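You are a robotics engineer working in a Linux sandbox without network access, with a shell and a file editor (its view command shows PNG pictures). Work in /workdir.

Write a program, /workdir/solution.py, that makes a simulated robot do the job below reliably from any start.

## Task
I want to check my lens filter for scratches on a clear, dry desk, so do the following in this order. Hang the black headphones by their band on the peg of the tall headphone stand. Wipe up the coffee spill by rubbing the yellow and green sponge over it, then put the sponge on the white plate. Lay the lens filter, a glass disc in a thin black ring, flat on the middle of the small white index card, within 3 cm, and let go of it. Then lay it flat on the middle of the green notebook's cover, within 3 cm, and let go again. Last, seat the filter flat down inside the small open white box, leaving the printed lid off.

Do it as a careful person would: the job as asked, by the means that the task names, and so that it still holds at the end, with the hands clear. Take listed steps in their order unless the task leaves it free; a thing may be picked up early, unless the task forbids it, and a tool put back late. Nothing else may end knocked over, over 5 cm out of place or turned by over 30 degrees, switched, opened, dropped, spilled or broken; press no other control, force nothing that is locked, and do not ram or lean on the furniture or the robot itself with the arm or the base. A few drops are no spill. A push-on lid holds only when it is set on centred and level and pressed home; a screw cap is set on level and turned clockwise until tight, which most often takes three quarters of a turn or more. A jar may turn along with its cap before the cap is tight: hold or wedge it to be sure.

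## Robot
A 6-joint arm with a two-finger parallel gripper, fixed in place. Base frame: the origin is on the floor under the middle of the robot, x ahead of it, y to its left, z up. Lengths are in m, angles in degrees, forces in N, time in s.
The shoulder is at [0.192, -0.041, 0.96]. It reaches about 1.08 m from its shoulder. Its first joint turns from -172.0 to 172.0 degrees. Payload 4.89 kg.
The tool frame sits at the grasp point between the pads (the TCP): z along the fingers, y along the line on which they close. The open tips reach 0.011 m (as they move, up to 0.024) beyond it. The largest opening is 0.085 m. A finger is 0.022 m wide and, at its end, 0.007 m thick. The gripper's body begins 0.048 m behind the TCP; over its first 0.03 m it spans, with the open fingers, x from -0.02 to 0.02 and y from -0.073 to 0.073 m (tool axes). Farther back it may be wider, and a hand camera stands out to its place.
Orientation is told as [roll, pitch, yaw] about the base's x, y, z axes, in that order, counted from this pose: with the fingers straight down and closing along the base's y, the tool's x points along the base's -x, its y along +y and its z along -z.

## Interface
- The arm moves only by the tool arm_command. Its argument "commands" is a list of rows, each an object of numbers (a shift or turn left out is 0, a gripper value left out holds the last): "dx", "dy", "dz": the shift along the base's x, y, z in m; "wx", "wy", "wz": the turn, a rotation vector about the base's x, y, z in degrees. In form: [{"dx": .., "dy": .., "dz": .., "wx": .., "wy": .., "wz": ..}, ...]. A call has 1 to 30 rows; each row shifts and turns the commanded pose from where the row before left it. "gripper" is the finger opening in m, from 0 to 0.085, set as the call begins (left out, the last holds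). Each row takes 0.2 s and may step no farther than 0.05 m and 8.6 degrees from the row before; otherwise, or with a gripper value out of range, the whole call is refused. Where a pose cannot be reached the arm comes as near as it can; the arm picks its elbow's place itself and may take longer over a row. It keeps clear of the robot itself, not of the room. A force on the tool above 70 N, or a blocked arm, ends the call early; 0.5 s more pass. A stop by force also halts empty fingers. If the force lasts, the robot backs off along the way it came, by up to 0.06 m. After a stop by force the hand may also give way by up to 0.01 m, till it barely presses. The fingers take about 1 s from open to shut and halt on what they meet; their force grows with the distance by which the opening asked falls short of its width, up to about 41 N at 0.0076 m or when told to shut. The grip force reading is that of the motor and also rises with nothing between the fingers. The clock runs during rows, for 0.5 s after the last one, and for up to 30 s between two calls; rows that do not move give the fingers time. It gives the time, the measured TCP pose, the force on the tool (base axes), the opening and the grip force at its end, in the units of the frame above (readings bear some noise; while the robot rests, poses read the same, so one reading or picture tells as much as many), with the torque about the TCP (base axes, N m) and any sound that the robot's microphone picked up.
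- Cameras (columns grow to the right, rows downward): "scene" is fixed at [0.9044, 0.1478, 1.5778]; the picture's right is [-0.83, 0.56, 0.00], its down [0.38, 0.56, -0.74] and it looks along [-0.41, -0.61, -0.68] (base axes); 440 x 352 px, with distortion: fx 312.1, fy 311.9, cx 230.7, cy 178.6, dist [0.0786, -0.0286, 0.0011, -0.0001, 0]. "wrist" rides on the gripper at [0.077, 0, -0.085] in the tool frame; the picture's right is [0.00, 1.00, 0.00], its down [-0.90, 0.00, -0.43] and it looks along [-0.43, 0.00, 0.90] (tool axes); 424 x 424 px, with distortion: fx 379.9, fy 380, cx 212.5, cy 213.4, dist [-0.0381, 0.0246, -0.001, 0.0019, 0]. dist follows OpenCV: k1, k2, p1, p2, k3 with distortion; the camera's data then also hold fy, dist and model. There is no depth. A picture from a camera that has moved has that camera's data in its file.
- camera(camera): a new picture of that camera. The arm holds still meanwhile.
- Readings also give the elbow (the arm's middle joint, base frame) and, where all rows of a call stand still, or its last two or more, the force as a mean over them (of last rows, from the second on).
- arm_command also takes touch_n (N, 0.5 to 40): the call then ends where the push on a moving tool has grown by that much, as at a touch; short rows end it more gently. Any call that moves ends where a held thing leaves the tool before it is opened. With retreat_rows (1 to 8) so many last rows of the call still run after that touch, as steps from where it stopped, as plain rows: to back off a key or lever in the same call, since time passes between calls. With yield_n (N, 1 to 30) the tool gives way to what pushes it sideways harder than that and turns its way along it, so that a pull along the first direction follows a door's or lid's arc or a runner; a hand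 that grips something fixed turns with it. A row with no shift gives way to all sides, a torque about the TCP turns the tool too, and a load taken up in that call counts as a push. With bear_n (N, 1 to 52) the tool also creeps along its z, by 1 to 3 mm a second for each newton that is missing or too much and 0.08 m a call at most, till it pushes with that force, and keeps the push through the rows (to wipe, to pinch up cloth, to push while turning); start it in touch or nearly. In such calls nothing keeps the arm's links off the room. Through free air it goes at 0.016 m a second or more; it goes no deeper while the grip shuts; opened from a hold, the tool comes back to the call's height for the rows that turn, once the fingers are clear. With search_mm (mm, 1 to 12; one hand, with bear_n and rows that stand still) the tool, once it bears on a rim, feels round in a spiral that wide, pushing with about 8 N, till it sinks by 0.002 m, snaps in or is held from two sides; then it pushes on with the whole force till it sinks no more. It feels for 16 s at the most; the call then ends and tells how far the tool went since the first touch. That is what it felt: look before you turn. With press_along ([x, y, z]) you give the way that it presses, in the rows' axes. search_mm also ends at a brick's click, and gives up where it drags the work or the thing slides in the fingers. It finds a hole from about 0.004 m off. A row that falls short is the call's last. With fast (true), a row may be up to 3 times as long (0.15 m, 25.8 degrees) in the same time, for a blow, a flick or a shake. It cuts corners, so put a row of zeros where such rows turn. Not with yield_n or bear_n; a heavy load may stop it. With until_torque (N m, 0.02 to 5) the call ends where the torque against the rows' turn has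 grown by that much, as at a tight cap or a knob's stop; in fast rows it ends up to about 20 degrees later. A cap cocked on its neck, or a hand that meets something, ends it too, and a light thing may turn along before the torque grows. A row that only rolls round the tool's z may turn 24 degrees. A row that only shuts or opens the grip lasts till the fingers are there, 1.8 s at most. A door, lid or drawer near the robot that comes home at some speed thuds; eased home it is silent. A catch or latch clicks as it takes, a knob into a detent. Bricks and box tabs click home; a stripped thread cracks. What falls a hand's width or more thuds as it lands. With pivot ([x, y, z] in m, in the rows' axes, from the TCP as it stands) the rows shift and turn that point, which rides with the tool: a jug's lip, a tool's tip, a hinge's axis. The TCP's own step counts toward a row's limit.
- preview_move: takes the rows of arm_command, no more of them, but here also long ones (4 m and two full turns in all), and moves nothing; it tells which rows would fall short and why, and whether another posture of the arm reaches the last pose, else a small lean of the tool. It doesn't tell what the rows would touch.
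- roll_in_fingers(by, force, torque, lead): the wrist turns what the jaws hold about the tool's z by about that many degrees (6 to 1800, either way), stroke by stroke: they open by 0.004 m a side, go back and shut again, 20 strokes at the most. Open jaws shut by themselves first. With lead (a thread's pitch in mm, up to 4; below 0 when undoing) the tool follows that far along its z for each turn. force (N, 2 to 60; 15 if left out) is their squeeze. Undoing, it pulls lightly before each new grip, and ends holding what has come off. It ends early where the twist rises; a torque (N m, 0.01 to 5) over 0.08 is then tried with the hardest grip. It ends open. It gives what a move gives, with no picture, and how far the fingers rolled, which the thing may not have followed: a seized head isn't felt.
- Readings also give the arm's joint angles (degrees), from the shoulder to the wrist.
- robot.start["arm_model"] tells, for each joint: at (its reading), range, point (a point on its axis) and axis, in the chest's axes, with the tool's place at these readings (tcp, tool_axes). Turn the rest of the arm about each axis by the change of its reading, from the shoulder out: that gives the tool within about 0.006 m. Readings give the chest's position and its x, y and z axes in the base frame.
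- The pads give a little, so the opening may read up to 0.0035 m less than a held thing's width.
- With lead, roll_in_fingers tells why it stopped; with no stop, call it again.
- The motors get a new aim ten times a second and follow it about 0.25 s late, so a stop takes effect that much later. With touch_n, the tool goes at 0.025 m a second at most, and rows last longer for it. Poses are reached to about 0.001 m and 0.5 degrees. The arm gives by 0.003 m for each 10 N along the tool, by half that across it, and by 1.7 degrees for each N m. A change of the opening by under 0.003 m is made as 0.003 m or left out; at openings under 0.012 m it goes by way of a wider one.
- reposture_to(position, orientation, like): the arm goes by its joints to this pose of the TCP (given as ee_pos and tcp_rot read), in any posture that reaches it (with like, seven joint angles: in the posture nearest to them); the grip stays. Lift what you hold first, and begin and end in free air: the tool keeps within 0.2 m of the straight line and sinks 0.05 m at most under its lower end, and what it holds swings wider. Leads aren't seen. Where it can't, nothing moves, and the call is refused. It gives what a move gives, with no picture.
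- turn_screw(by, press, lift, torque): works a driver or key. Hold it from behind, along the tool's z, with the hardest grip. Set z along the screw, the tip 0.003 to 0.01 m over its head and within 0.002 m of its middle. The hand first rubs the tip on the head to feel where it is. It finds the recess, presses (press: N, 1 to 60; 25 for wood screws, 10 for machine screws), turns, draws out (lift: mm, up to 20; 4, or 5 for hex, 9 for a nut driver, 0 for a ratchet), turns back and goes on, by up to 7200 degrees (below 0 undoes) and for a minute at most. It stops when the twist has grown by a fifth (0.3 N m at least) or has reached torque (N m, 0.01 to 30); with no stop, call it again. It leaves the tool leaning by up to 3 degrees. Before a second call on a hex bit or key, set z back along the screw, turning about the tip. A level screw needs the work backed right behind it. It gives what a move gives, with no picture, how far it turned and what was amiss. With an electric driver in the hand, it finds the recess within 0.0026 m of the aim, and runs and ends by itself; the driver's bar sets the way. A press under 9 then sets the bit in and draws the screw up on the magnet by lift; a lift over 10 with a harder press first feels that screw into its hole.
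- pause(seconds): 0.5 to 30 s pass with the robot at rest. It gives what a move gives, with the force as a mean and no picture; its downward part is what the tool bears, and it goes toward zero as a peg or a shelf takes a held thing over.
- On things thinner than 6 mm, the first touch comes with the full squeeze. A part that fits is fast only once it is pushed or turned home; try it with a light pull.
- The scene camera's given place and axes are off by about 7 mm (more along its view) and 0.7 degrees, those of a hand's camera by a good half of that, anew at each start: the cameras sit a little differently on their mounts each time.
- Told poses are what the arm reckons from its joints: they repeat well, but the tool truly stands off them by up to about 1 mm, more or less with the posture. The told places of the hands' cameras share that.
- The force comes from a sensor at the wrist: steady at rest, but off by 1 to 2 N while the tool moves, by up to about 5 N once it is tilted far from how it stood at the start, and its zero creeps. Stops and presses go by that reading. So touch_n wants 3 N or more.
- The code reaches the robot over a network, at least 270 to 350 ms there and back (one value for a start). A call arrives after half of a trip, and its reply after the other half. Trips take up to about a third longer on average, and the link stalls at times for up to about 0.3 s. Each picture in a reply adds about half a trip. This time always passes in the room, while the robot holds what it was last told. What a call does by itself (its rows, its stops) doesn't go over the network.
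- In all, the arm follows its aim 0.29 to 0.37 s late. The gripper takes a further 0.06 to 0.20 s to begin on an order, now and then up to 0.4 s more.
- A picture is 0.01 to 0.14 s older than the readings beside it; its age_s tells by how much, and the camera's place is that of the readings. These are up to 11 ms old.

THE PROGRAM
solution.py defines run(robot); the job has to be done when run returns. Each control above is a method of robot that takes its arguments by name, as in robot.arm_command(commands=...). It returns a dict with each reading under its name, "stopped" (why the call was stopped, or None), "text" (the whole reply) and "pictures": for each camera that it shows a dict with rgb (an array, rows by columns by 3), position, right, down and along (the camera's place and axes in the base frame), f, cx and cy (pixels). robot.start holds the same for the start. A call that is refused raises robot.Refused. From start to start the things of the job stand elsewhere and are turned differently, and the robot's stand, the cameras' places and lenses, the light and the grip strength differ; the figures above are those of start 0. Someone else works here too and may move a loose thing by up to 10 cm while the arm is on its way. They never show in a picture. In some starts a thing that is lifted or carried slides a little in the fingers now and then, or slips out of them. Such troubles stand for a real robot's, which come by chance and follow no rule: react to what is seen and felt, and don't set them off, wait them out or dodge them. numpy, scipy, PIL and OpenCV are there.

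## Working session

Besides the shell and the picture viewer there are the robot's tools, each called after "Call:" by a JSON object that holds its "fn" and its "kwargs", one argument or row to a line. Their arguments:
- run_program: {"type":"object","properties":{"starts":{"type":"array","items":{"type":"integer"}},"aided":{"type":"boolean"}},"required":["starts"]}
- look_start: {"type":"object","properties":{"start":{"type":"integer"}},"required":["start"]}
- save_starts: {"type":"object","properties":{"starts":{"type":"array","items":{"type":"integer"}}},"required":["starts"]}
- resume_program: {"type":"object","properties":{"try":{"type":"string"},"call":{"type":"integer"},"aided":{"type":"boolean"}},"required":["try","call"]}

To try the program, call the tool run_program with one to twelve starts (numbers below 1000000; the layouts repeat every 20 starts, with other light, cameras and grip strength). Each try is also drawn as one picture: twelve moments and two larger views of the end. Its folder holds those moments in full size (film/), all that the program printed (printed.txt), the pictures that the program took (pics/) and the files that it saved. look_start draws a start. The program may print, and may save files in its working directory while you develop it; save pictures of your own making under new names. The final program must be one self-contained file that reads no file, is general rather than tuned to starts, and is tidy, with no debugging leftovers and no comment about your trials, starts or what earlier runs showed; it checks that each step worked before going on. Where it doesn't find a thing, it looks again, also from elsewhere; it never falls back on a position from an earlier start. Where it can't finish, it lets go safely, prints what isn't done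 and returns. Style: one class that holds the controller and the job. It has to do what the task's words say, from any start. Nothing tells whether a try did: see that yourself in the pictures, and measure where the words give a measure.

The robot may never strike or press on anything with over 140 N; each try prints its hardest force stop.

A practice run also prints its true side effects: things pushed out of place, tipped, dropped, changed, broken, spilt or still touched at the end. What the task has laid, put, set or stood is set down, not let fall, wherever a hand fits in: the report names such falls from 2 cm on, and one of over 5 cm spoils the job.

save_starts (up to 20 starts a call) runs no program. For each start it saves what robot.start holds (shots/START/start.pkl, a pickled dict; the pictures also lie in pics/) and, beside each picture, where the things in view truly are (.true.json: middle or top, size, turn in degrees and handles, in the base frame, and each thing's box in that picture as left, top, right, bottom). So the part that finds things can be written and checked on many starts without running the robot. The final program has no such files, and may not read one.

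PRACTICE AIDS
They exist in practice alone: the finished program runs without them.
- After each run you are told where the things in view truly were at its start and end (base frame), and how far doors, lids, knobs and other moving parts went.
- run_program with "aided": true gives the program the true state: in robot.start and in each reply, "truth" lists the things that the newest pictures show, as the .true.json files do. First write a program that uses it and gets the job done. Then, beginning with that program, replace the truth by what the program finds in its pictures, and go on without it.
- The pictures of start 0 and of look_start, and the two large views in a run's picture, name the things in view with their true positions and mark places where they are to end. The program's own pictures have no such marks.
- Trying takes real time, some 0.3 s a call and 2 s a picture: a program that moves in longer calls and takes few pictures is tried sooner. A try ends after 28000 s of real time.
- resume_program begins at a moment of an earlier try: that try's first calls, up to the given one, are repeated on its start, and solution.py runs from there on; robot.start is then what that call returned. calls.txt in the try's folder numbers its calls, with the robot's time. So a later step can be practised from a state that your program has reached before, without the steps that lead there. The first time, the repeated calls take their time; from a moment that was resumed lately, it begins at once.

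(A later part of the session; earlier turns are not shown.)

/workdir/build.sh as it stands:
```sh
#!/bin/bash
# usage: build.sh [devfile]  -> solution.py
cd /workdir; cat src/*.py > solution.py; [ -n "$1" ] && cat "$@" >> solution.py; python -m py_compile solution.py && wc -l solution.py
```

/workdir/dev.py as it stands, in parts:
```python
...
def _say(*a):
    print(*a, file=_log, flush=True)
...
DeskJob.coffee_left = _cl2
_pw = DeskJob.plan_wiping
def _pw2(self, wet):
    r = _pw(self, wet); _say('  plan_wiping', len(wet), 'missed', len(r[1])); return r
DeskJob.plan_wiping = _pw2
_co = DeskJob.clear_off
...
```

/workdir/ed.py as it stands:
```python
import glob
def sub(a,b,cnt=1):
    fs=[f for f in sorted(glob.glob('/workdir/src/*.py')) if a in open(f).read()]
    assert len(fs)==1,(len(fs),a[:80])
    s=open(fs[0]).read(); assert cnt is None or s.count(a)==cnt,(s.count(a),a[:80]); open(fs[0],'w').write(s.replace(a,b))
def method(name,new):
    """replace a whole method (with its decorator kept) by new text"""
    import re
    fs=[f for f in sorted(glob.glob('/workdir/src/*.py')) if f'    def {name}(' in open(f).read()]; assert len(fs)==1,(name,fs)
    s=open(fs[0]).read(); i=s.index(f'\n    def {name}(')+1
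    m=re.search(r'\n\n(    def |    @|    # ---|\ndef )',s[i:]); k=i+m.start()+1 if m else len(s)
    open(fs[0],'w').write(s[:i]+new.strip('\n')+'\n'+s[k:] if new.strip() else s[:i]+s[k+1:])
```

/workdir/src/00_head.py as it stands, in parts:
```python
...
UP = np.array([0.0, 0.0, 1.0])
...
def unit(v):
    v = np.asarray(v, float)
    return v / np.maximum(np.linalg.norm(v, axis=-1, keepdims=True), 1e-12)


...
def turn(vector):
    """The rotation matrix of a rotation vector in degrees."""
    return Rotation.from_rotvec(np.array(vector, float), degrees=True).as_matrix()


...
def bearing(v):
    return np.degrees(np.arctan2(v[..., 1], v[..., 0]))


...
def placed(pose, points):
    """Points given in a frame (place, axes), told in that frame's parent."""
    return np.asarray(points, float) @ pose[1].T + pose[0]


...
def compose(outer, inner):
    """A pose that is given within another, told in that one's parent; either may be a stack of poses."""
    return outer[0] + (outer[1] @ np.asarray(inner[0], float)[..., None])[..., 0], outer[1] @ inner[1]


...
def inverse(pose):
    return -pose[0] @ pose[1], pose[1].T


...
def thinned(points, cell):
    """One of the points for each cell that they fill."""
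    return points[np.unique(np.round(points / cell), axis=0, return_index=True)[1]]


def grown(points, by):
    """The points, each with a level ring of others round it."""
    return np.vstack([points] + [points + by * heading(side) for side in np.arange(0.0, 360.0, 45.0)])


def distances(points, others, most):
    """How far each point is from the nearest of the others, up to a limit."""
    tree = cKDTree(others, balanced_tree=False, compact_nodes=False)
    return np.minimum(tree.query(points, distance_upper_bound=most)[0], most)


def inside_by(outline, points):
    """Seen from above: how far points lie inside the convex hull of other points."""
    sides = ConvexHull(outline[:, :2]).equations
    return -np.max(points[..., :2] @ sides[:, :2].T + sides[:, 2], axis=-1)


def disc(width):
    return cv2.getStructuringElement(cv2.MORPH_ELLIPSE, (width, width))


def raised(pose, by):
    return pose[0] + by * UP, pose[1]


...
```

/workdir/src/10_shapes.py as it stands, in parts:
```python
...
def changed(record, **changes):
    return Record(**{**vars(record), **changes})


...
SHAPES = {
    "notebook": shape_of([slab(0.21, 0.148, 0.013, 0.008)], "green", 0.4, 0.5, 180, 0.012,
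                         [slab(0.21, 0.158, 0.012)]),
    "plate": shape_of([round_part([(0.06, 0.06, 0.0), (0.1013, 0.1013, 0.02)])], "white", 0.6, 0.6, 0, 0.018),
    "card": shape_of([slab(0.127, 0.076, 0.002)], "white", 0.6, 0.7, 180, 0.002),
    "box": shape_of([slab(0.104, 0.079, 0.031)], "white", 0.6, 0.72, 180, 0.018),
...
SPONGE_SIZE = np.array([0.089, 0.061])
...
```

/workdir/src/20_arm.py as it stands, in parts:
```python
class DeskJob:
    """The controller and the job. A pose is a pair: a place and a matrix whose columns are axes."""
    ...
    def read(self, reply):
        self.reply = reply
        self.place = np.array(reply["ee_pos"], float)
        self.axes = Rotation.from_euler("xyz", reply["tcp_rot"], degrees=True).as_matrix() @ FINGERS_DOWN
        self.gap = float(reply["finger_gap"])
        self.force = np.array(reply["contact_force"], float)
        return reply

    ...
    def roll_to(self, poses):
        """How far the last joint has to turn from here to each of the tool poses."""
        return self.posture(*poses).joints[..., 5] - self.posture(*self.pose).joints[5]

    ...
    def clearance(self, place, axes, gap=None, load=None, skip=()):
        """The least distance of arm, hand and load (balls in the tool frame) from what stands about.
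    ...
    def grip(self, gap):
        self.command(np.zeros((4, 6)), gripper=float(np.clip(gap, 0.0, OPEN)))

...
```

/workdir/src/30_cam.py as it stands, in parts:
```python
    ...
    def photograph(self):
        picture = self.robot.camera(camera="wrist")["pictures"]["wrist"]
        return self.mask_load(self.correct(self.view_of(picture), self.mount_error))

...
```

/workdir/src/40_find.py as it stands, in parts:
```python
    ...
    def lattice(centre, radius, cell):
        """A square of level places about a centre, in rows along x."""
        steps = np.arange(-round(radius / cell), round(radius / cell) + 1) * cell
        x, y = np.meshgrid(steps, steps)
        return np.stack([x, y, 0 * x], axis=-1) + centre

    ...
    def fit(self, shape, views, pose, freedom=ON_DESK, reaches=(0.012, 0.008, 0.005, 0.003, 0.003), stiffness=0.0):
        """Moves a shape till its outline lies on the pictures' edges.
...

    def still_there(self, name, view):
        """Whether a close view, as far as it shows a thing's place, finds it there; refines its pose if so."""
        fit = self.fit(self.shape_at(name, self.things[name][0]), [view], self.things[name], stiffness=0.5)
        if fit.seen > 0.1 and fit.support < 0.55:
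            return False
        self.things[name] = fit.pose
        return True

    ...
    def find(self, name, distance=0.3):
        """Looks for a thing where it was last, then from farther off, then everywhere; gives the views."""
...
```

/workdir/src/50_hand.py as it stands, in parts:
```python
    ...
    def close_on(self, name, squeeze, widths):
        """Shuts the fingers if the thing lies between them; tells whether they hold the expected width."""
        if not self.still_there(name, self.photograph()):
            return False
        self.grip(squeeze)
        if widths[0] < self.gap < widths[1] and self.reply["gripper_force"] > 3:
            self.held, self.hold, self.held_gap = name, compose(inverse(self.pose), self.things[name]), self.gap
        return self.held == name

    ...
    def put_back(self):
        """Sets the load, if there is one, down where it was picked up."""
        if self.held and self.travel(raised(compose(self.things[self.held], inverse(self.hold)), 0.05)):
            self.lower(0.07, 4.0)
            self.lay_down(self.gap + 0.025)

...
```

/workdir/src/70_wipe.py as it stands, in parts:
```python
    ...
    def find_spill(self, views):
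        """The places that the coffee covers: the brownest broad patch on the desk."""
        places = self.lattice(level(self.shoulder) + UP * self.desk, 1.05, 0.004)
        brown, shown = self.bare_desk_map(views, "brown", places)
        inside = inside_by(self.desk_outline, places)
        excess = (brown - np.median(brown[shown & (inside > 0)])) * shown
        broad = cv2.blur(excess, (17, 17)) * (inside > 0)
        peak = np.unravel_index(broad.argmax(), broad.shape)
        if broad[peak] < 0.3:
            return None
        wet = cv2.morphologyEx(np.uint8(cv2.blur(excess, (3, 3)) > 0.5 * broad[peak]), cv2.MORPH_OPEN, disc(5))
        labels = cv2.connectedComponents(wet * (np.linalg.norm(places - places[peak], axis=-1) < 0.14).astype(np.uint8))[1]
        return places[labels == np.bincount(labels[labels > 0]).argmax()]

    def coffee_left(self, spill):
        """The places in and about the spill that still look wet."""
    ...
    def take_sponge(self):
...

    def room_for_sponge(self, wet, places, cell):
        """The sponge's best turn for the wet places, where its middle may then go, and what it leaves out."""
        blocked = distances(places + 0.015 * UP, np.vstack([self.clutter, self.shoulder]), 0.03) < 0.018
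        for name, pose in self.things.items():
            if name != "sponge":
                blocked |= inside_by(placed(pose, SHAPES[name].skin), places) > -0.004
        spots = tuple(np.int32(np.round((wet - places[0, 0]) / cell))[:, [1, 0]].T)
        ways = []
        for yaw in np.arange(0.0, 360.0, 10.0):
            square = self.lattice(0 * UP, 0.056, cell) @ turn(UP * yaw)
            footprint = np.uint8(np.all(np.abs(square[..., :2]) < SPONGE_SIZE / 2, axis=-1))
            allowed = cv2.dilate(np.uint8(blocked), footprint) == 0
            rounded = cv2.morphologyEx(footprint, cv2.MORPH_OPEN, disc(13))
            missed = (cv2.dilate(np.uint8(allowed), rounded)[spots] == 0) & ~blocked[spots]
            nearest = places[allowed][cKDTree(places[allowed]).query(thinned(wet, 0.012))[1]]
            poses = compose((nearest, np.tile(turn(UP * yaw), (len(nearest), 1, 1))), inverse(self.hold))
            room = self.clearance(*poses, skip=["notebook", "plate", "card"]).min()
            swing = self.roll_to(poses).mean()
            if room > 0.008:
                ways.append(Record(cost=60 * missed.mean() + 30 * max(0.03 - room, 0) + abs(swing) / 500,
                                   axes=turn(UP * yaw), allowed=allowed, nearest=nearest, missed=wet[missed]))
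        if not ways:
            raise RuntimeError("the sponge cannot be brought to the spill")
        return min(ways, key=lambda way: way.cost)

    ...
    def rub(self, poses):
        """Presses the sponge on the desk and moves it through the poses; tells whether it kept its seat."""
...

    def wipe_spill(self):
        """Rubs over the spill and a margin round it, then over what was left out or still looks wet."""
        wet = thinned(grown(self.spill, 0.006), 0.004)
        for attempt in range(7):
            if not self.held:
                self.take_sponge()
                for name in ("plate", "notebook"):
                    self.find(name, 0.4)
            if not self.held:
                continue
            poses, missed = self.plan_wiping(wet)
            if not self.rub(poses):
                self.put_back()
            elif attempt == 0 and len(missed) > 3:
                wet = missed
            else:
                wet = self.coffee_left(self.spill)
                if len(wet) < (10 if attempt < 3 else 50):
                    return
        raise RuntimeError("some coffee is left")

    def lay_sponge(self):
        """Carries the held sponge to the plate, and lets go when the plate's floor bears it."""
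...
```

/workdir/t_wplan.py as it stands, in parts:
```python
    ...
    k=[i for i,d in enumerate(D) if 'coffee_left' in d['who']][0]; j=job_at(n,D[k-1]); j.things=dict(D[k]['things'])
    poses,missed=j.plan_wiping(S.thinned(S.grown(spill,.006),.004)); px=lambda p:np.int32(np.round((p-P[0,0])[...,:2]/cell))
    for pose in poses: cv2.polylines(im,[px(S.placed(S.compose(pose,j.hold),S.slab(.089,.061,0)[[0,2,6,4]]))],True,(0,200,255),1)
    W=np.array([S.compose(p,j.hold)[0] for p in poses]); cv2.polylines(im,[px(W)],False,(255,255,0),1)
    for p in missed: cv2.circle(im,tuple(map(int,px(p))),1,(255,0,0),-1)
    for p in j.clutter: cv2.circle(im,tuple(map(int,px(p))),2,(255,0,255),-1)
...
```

View /workdir/tmp/b.png

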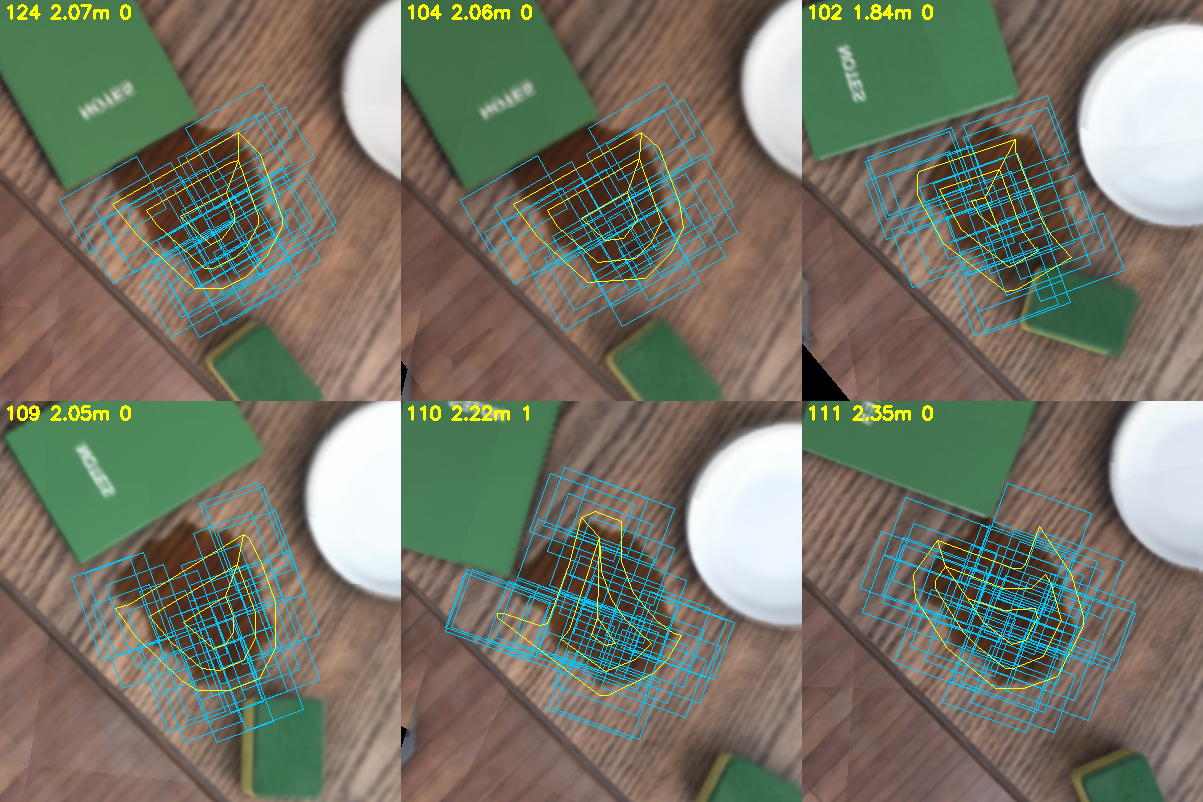

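```bash
cd /workdir; python - <<'E'
from ed import *
method('room_for_sponge','''
    def room_for_sponge(self, wet, margin, cell=0.002):
        """The sponge's best turn for the wet places, where its middle may then go, and what it leaves out."""
        places = self.lattice(wet.mean(axis=0), 0.24, cell)
        free = distances(places + 0.015 * UP, np.vstack([self.clutter, self.shoulder]), 0.03) - 0.01
        for name, pose in self.things.items():
            if name != "sponge":
                free = np.minimum(free, -inside_by(placed(pose, SHAPES[name].skin), places))
        spots = tuple(np.int32(np.round((wet - places[0, 0]) / cell))[:, [1, 0]].T)
        ways = []
        for yaw in np.arange(0.0, 360.0, 6.0):
            square = self.lattice(0 * UP, 0.056, cell) @ turn(UP * yaw)
            footprint = np.uint8(np.all(np.abs(square[..., :2]) < SPONGE_SIZE / 2, axis=-1))
            allowed = cv2.dilate(np.uint8(free < margin), footprint) == 0
            rounded = cv2.morphologyEx(footprint, cv2.MORPH_OPEN, disc(13))
            missed = (cv2.dilate(np.uint8(allowed), rounded)[spots] == 0) & (free[spots] > 0.002)
            nearest = places[allowed][cKDTree(places[allowed]).query(thinned(wet, 0.012))[1]]
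            poses = compose((nearest, np.tile(turn(UP * yaw), (len(nearest), 1, 1))), inverse(self.hold))
            room = self.clearance(*poses, skip=["notebook", "plate", "card"]).min()
            if room > 0.008:
                ways.append(Record(cost=60 * missed.mean() + 30 * max(0.03 - room, 0) + abs(self.roll_to(poses).mean()) / 500,
                                   axes=turn(UP * yaw), allowed=allowed, nearest=nearest, missed=wet[missed]))
        if not ways:
            raise RuntimeError("the sponge cannot be brought to the spill")
        return changed(min(ways, key=lambda way: way.cost), places=places, cell=cell)
''')
method('plan_wiping','''
    def plan_loops(self, wet):
        """Tool poses along loops over the wet places, well clear of other things; and the places left out."""
        room = self.room_for_sponge(wet, 0.009)
        region = room.allowed & (inside_by(grown(room.nearest, 0.008), room.places) > 0)
        count, labels = cv2.connectedComponents(np.uint8(region))
        largest = np.uint8(labels == np.bincount(labels[region], minlength=count).argmax())
        depth = cv2.distanceTransform(largest, cv2.DIST_L2, 5) * room.cell
        way = []
        for inset in np.arange(0.0, depth.max(), 0.022):
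            contours = cv2.findContours(np.uint8(depth > inset), cv2.RETR_EXTERNAL, cv2.CHAIN_APPROX_NONE)[0]
            loop = room.places[tuple(cv2.approxPolyDP(max(contours, key=len), 1.0, True)[:, 0, ::-1].T)]
            first = np.linalg.norm(loop - (way[-1] if way else self.place), axis=1).argmin()
            way += [*loop[first:], *loop[:first + 1]]
        return [compose((place, room.axes), inverse(self.hold)) for place in way[::-1] + way[1:]], room.missed

    def plan_strokes(self, wet):
        """Tool poses for short strokes out to the wet places and back.

        They may come close to other things, since they go straight toward them and cannot drag them along.
        """
        room = self.room_for_sponge(wet, 0.002)
        depth = cv2.distanceTransform(np.uint8(room.allowed), cv2.DIST_L2, 5) * room.cell
        ends, way = thinned(room.nearest, 0.024), []
        for end in ends[np.argsort(bearing(ends - self.spill.mean(axis=0)))]:
            near = np.linalg.norm(room.places - end, axis=-1) < 0.025
            inward = np.linalg.norm(room.places[near] - self.spill.mean(axis=0), axis=-1)
            start = room.places[near][np.argmax(np.minimum(depth[near], 0.025) - 0.3 * inward)]
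            way += [start, end, start, end, start]
        return [compose((place, room.axes), inverse(self.hold)) for place in way]
''')
method('wipe_spill','''
    def wipe_spill(self):
        """Rubs over the spill and a margin round it, then over what was left out or still looks wet."""
        wet, looped = thinned(grown(self.spill, 0.006), 0.004), False
        for attempt in range(8):
            if not self.held:
                self.take_sponge()
                for name in ("plate", "notebook"):
                    self.find(name, 0.4)
            if not self.held:
                continue
            poses, missed = (self.plan_strokes(wet), []) if looped else self.plan_loops(wet)
            if not self.rub(poses):
                self.put_back()
                continue
            looped, wet = True, missed
            if len(wet) <= 3:
                wet = self.coffee_left(self.spill)
                if len(wet) < (10 if attempt < 4 else 50):
                    return
        raise RuntimeError("some coffee is left")
''')
sub('''        if fit.seen > 0.1 and fit.support < 0.55:''','''        if fit.seen > 0.1 and fit.support < 0.75 * SHAPES[name].least:''')
E
./build.sh; sed -i 's/poses,missed=j.plan_wiping(S.thinned(S.grown(spill,.006),.004));/j.spill=spill; poses,missed=j.plan_loops(S.thinned(S.grown(spill,.006),.004)); st=j.plan_strokes(missed) if len(missed)>3 else [];/; s/^    for p in missed:/    if st: cv2.polylines(im,[px(np.array([S.compose(p,j.hold)[0] for p in st]))],False,(255,255,255),1)\n    for pose in st[1::5]: cv2.polylines(im,[px(S.placed(S.compose(pose,j.hold),S.slab(.089,.061,0)[[0,2,6,4]]))],True,(255,255,255),1)\n    for p in missed:/; s/^    for pose in poses: cv2.poly.*$//' t_wplan.py; time python t_wplan.py 124 104 102 109 110 111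; grep -h "fit still_there" runs/01[57]*/log.txt | awk '{print $(NF-1),$NF,$3,$4}' | sort -k1,2 -k3n | awk '{k=$1" "$2; if(c[k]++<5) s[k]=s[k]" "$3"/"$4} END{for(k in s) print k,s[k]}'
```

```text
1559 solution.py
card lay_filter  0.98/0.64 0.98/0.66 0.99/0.64 0.99/0.64 0.99/0.67
plate lay_sponge  0.0/0.0 0.0/0.0 0.0/0.0 0.0/0.0 0.91/0.21
notebook lay_filter  0.83/0.45 0.87/0.32 0.87/0.39 0.87/0.54 0.88/0.3
filter close_on  0.92/1.0 0.95/1.0 0.97/1.0 0.97/1.0 0.97/1.0
box lay_filter  1.0/0.54 1.0/0.55 1.0/0.55 1.0/0.55 1.0/0.55
headphones close_on  0.7/0.13 0.76/0.22 0.77/0.23 0.77/0.23 0.78/0.2
sponge close_on  0.63/0.85 0.79/0.83 0.83/0.84 0.86/0.52 0.88/0.57
real	0m13.012s
user	0m13.106s
sys	0m0.344s
```

View /workdir/tmp/b.png

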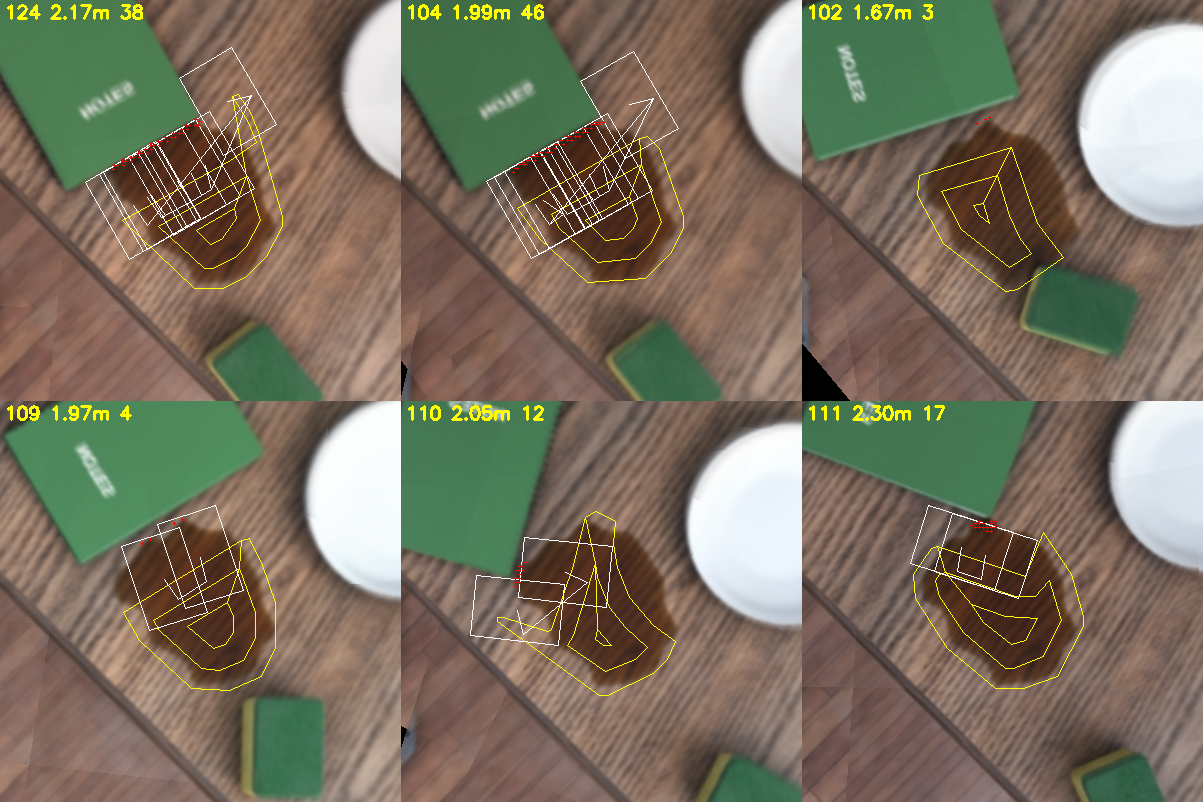

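```bash
cd /workdir; python - <<'E'
from ed import *
method('plan_strokes','''
    def plan_strokes(self, wet):
        """Tool poses for strokes from the middle of the spill out to the wet places and back.

        They may come close to other things, since they go toward them and cannot drag them along.
        """
        room = self.room_for_sponge(wet, 0.002)
        depth = cv2.distanceTransform(np.uint8(room.allowed), cv2.DIST_L2, 5) * room.cell
        fitness = np.minimum(depth, 0.03) - 0.3 * np.linalg.norm(room.places - self.spill.mean(axis=0), axis=-1)
        way = [room.places[room.allowed][fitness[room.allowed].argmax()]]
        for end in thinned(room.nearest, 0.024):
            cells = np.int32(np.round((np.linspace(way[0], end, 12)[:-1] - room.places[0, 0]) / room.cell))
            if room.allowed[cells[:, 1], cells[:, 0]].all():
                way += [end, end + 0.02 * unit(way[0] - end), end, way[0]]
        return [compose((place, room.axes), inverse(self.hold)) for place in way]
''')
E
./build.sh; sed -i 's/st\[1::5\]/st[1::4]/' t_wplan.py; python t_wplan.py 124 104 102 109 110 111
```

```text
1559 solution.py
```

View /workdir/tmp/b.png

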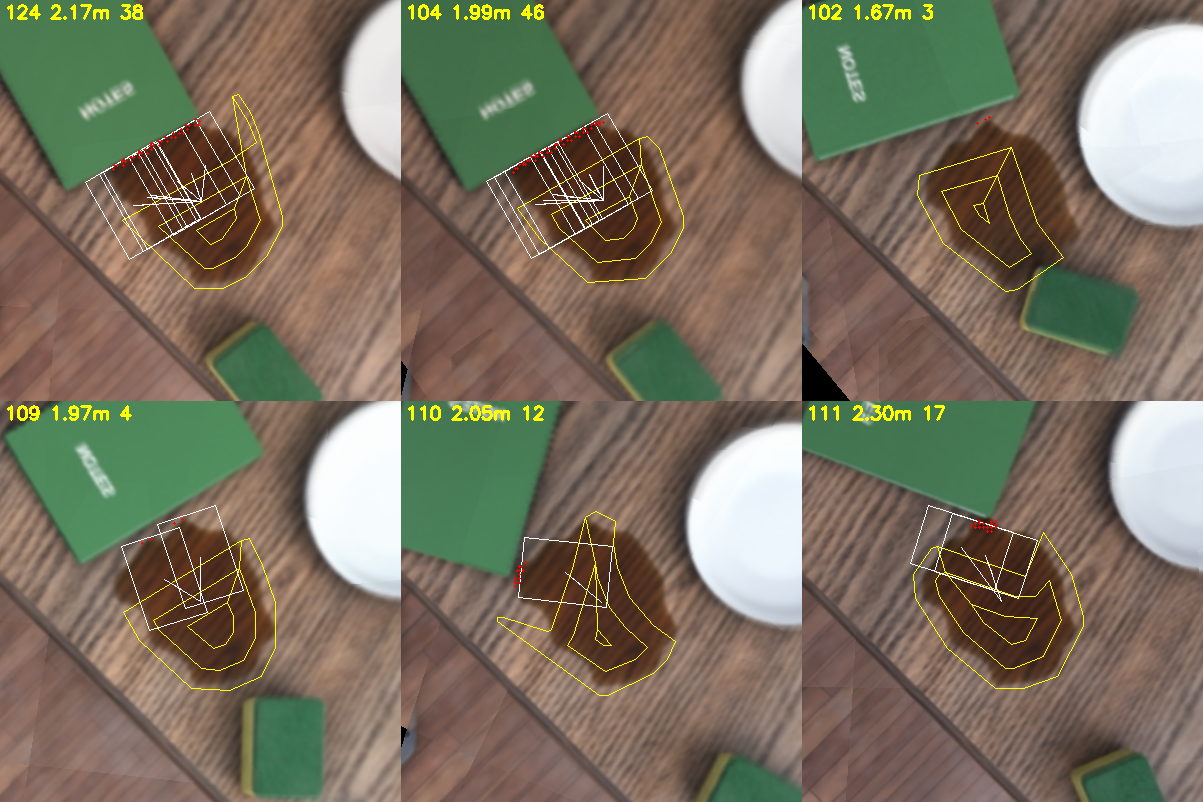

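```bash
cd /workdir; python - <<'E'
from ed import *
sub('''        ways = []
        for yaw in np.arange(0.0, 360.0, 6.0):''','''        ways = []

        def left_out(region, footprint):
            swept = cv2.dilate(np.uint8(region), cv2.morphologyEx(footprint, cv2.MORPH_OPEN, disc(13)))
            return wet[(swept[spots] == 0) & (free[spots] > 0.002)]

        for yaw in np.arange(0.0, 360.0, 6.0):''')
sub('''            rounded = cv2.morphologyEx(footprint, cv2.MORPH_OPEN, disc(13))
            missed = (cv2.dilate(np.uint8(allowed), rounded)[spots] == 0) & (free[spots] > 0.002)
''','')
sub('''                ways.append(Record(cost=60 * missed.mean() + 30 * max(0.03 - room, 0) + abs(self.roll_to(poses).mean()) / 500,
                                   axes=turn(UP * yaw), allowed=allowed, nearest=nearest, missed=wet[missed]))''','''                cost = (60 * len(left_out(allowed, footprint)) / len(wet) + 30 * max(0.03 - room, 0)
                        + abs(self.roll_to(poses).mean()) / 500)
                ways.append(Record(cost=cost, axes=turn(UP * yaw), footprint=footprint, allowed=allowed, nearest=nearest))''')
sub("places=places, cell=cell)","places=places, cell=cell, left_out=left_out)")
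sub('''        region = room.allowed & (inside_by(grown(room.nearest, 0.008), room.places) > 0)
        count, labels = cv2.connectedComponents(np.uint8(region))
        largest = np.uint8(labels == np.bincount(labels[region], minlength=count).argmax())
''','''        region = np.uint8(room.allowed & (inside_by(grown(room.nearest, 0.008), room.places) > 0))
        broad = cv2.morphologyEx(region, cv2.MORPH_OPEN, disc(11))
        largest = np.uint8(largest_patch(broad if broad.any() else region))
''')
sub('''        return [compose((place, room.axes), inverse(self.hold)) for place in way[::-1] + way[1:]], room.missed''','''        poses = [compose((place, room.axes), inverse(self.hold)) for place in way[::-1] + way[1:]]
        return poses, room.left_out(largest, room.footprint)''')
sub("way += [end, end + 0.02 * unit(way[0] - end), end, way[0]]","way += [end, end, end + 0.02 * unit(way[0] - end), end, end, way[0]]")
sub('''def raised(pose, by):''','''def largest_patch(mask):
    labels = cv2.connectedComponents(np.uint8(mask))[1]
    return labels == np.bincount(labels[labels > 0]).argmax()


def raised(pose, by):''')
sub('''        labels = cv2.connectedComponents(wet * (np.linalg.norm(places - places[peak], axis=-1) < 0.14).astype(np.uint8))[1]
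        return places[labels == np.bincount(labels[labels > 0]).argmax()]''','''        return places[largest_patch(wet * (np.linalg.norm(places - places[peak], axis=-1) < 0.14))]''')
E
python - <<'E'
s=open('/workdir/dev.py').read()
s=s.replace("""_pw = DeskJob.plan_wiping
def _pw2(self, wet):
    r = _pw(self, wet); _say('  plan_wiping', len(wet), 'missed', len(r[1])); return r
DeskJob.plan_wiping = _pw2""","""_pw, _ps = DeskJob.plan_loops, DeskJob.plan_strokes
def _pw2(self, wet):
    r = _pw(self, wet); _say('  plan_wiping', len(wet), 'missed', len(r[1])); return r
def _ps2(self, wet):
    r = _ps(self, wet); _say('  plan_wiping strokes', len(wet), len(r)); return r
DeskJob.plan_loops, DeskJob.plan_strokes = _pw2, _ps2""")
open('/workdir/dev.py','w').write(s)
E
./build.sh; sed -i 's/st\[1::4\]/st[1::6]/' t_wplan.py; python t_wplan.py 124 104 102 109 110 111; ./build.sh dev.py
```

```text
1568 solution.py
1620 solution.py
```

View /workdir/tmp/b.png

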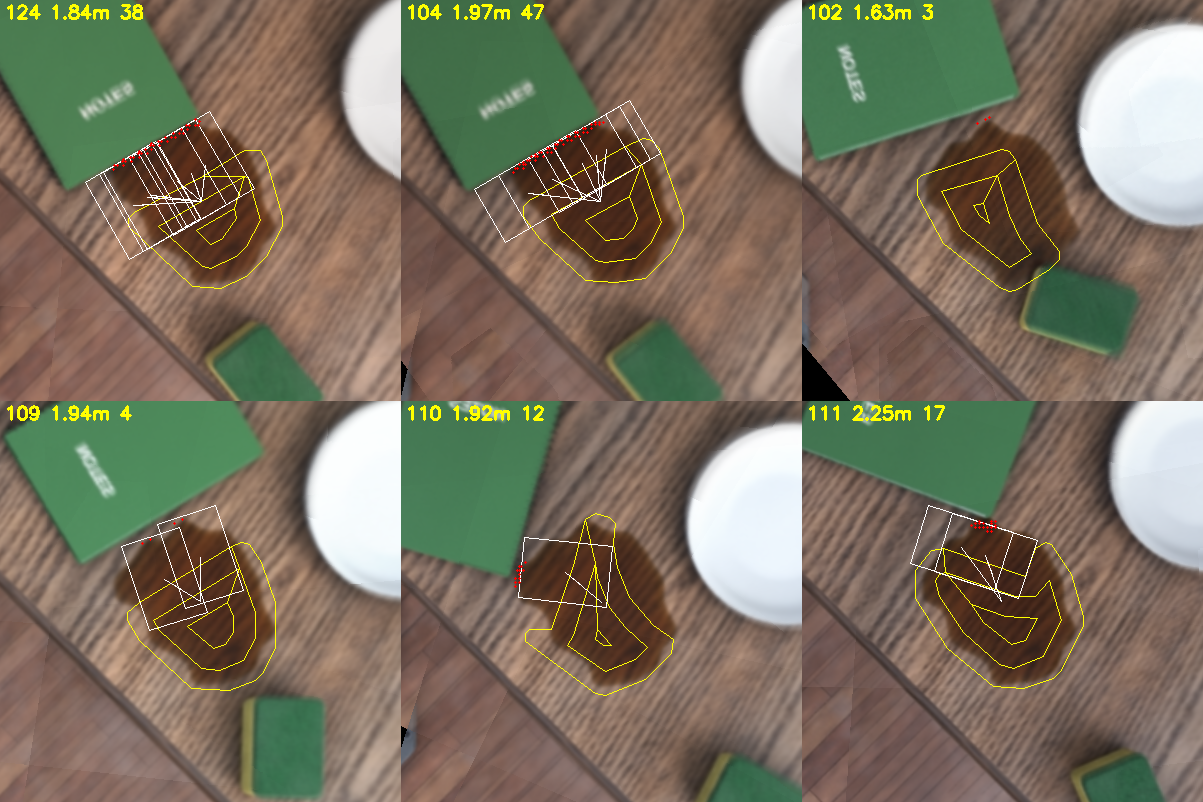

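```bash
cd /workdir; python - <<'E'
from ed import *
sub("def still_there(self, name, view):","def still_there(self, name, view, least=0.55):")
sub("fit.support < 0.75 * SHAPES[name].least:","fit.support < least:")
sub('''        if not self.still_there(name, self.photograph()):
            return False
        self.grip(squeeze)''','''        if not self.still_there(name, self.photograph(), 0.55 if name == "filter" else 0.42):
            return False
        self.grip(squeeze)''')
E
./build.sh dev.py
```

```text
1620 solution.py
```

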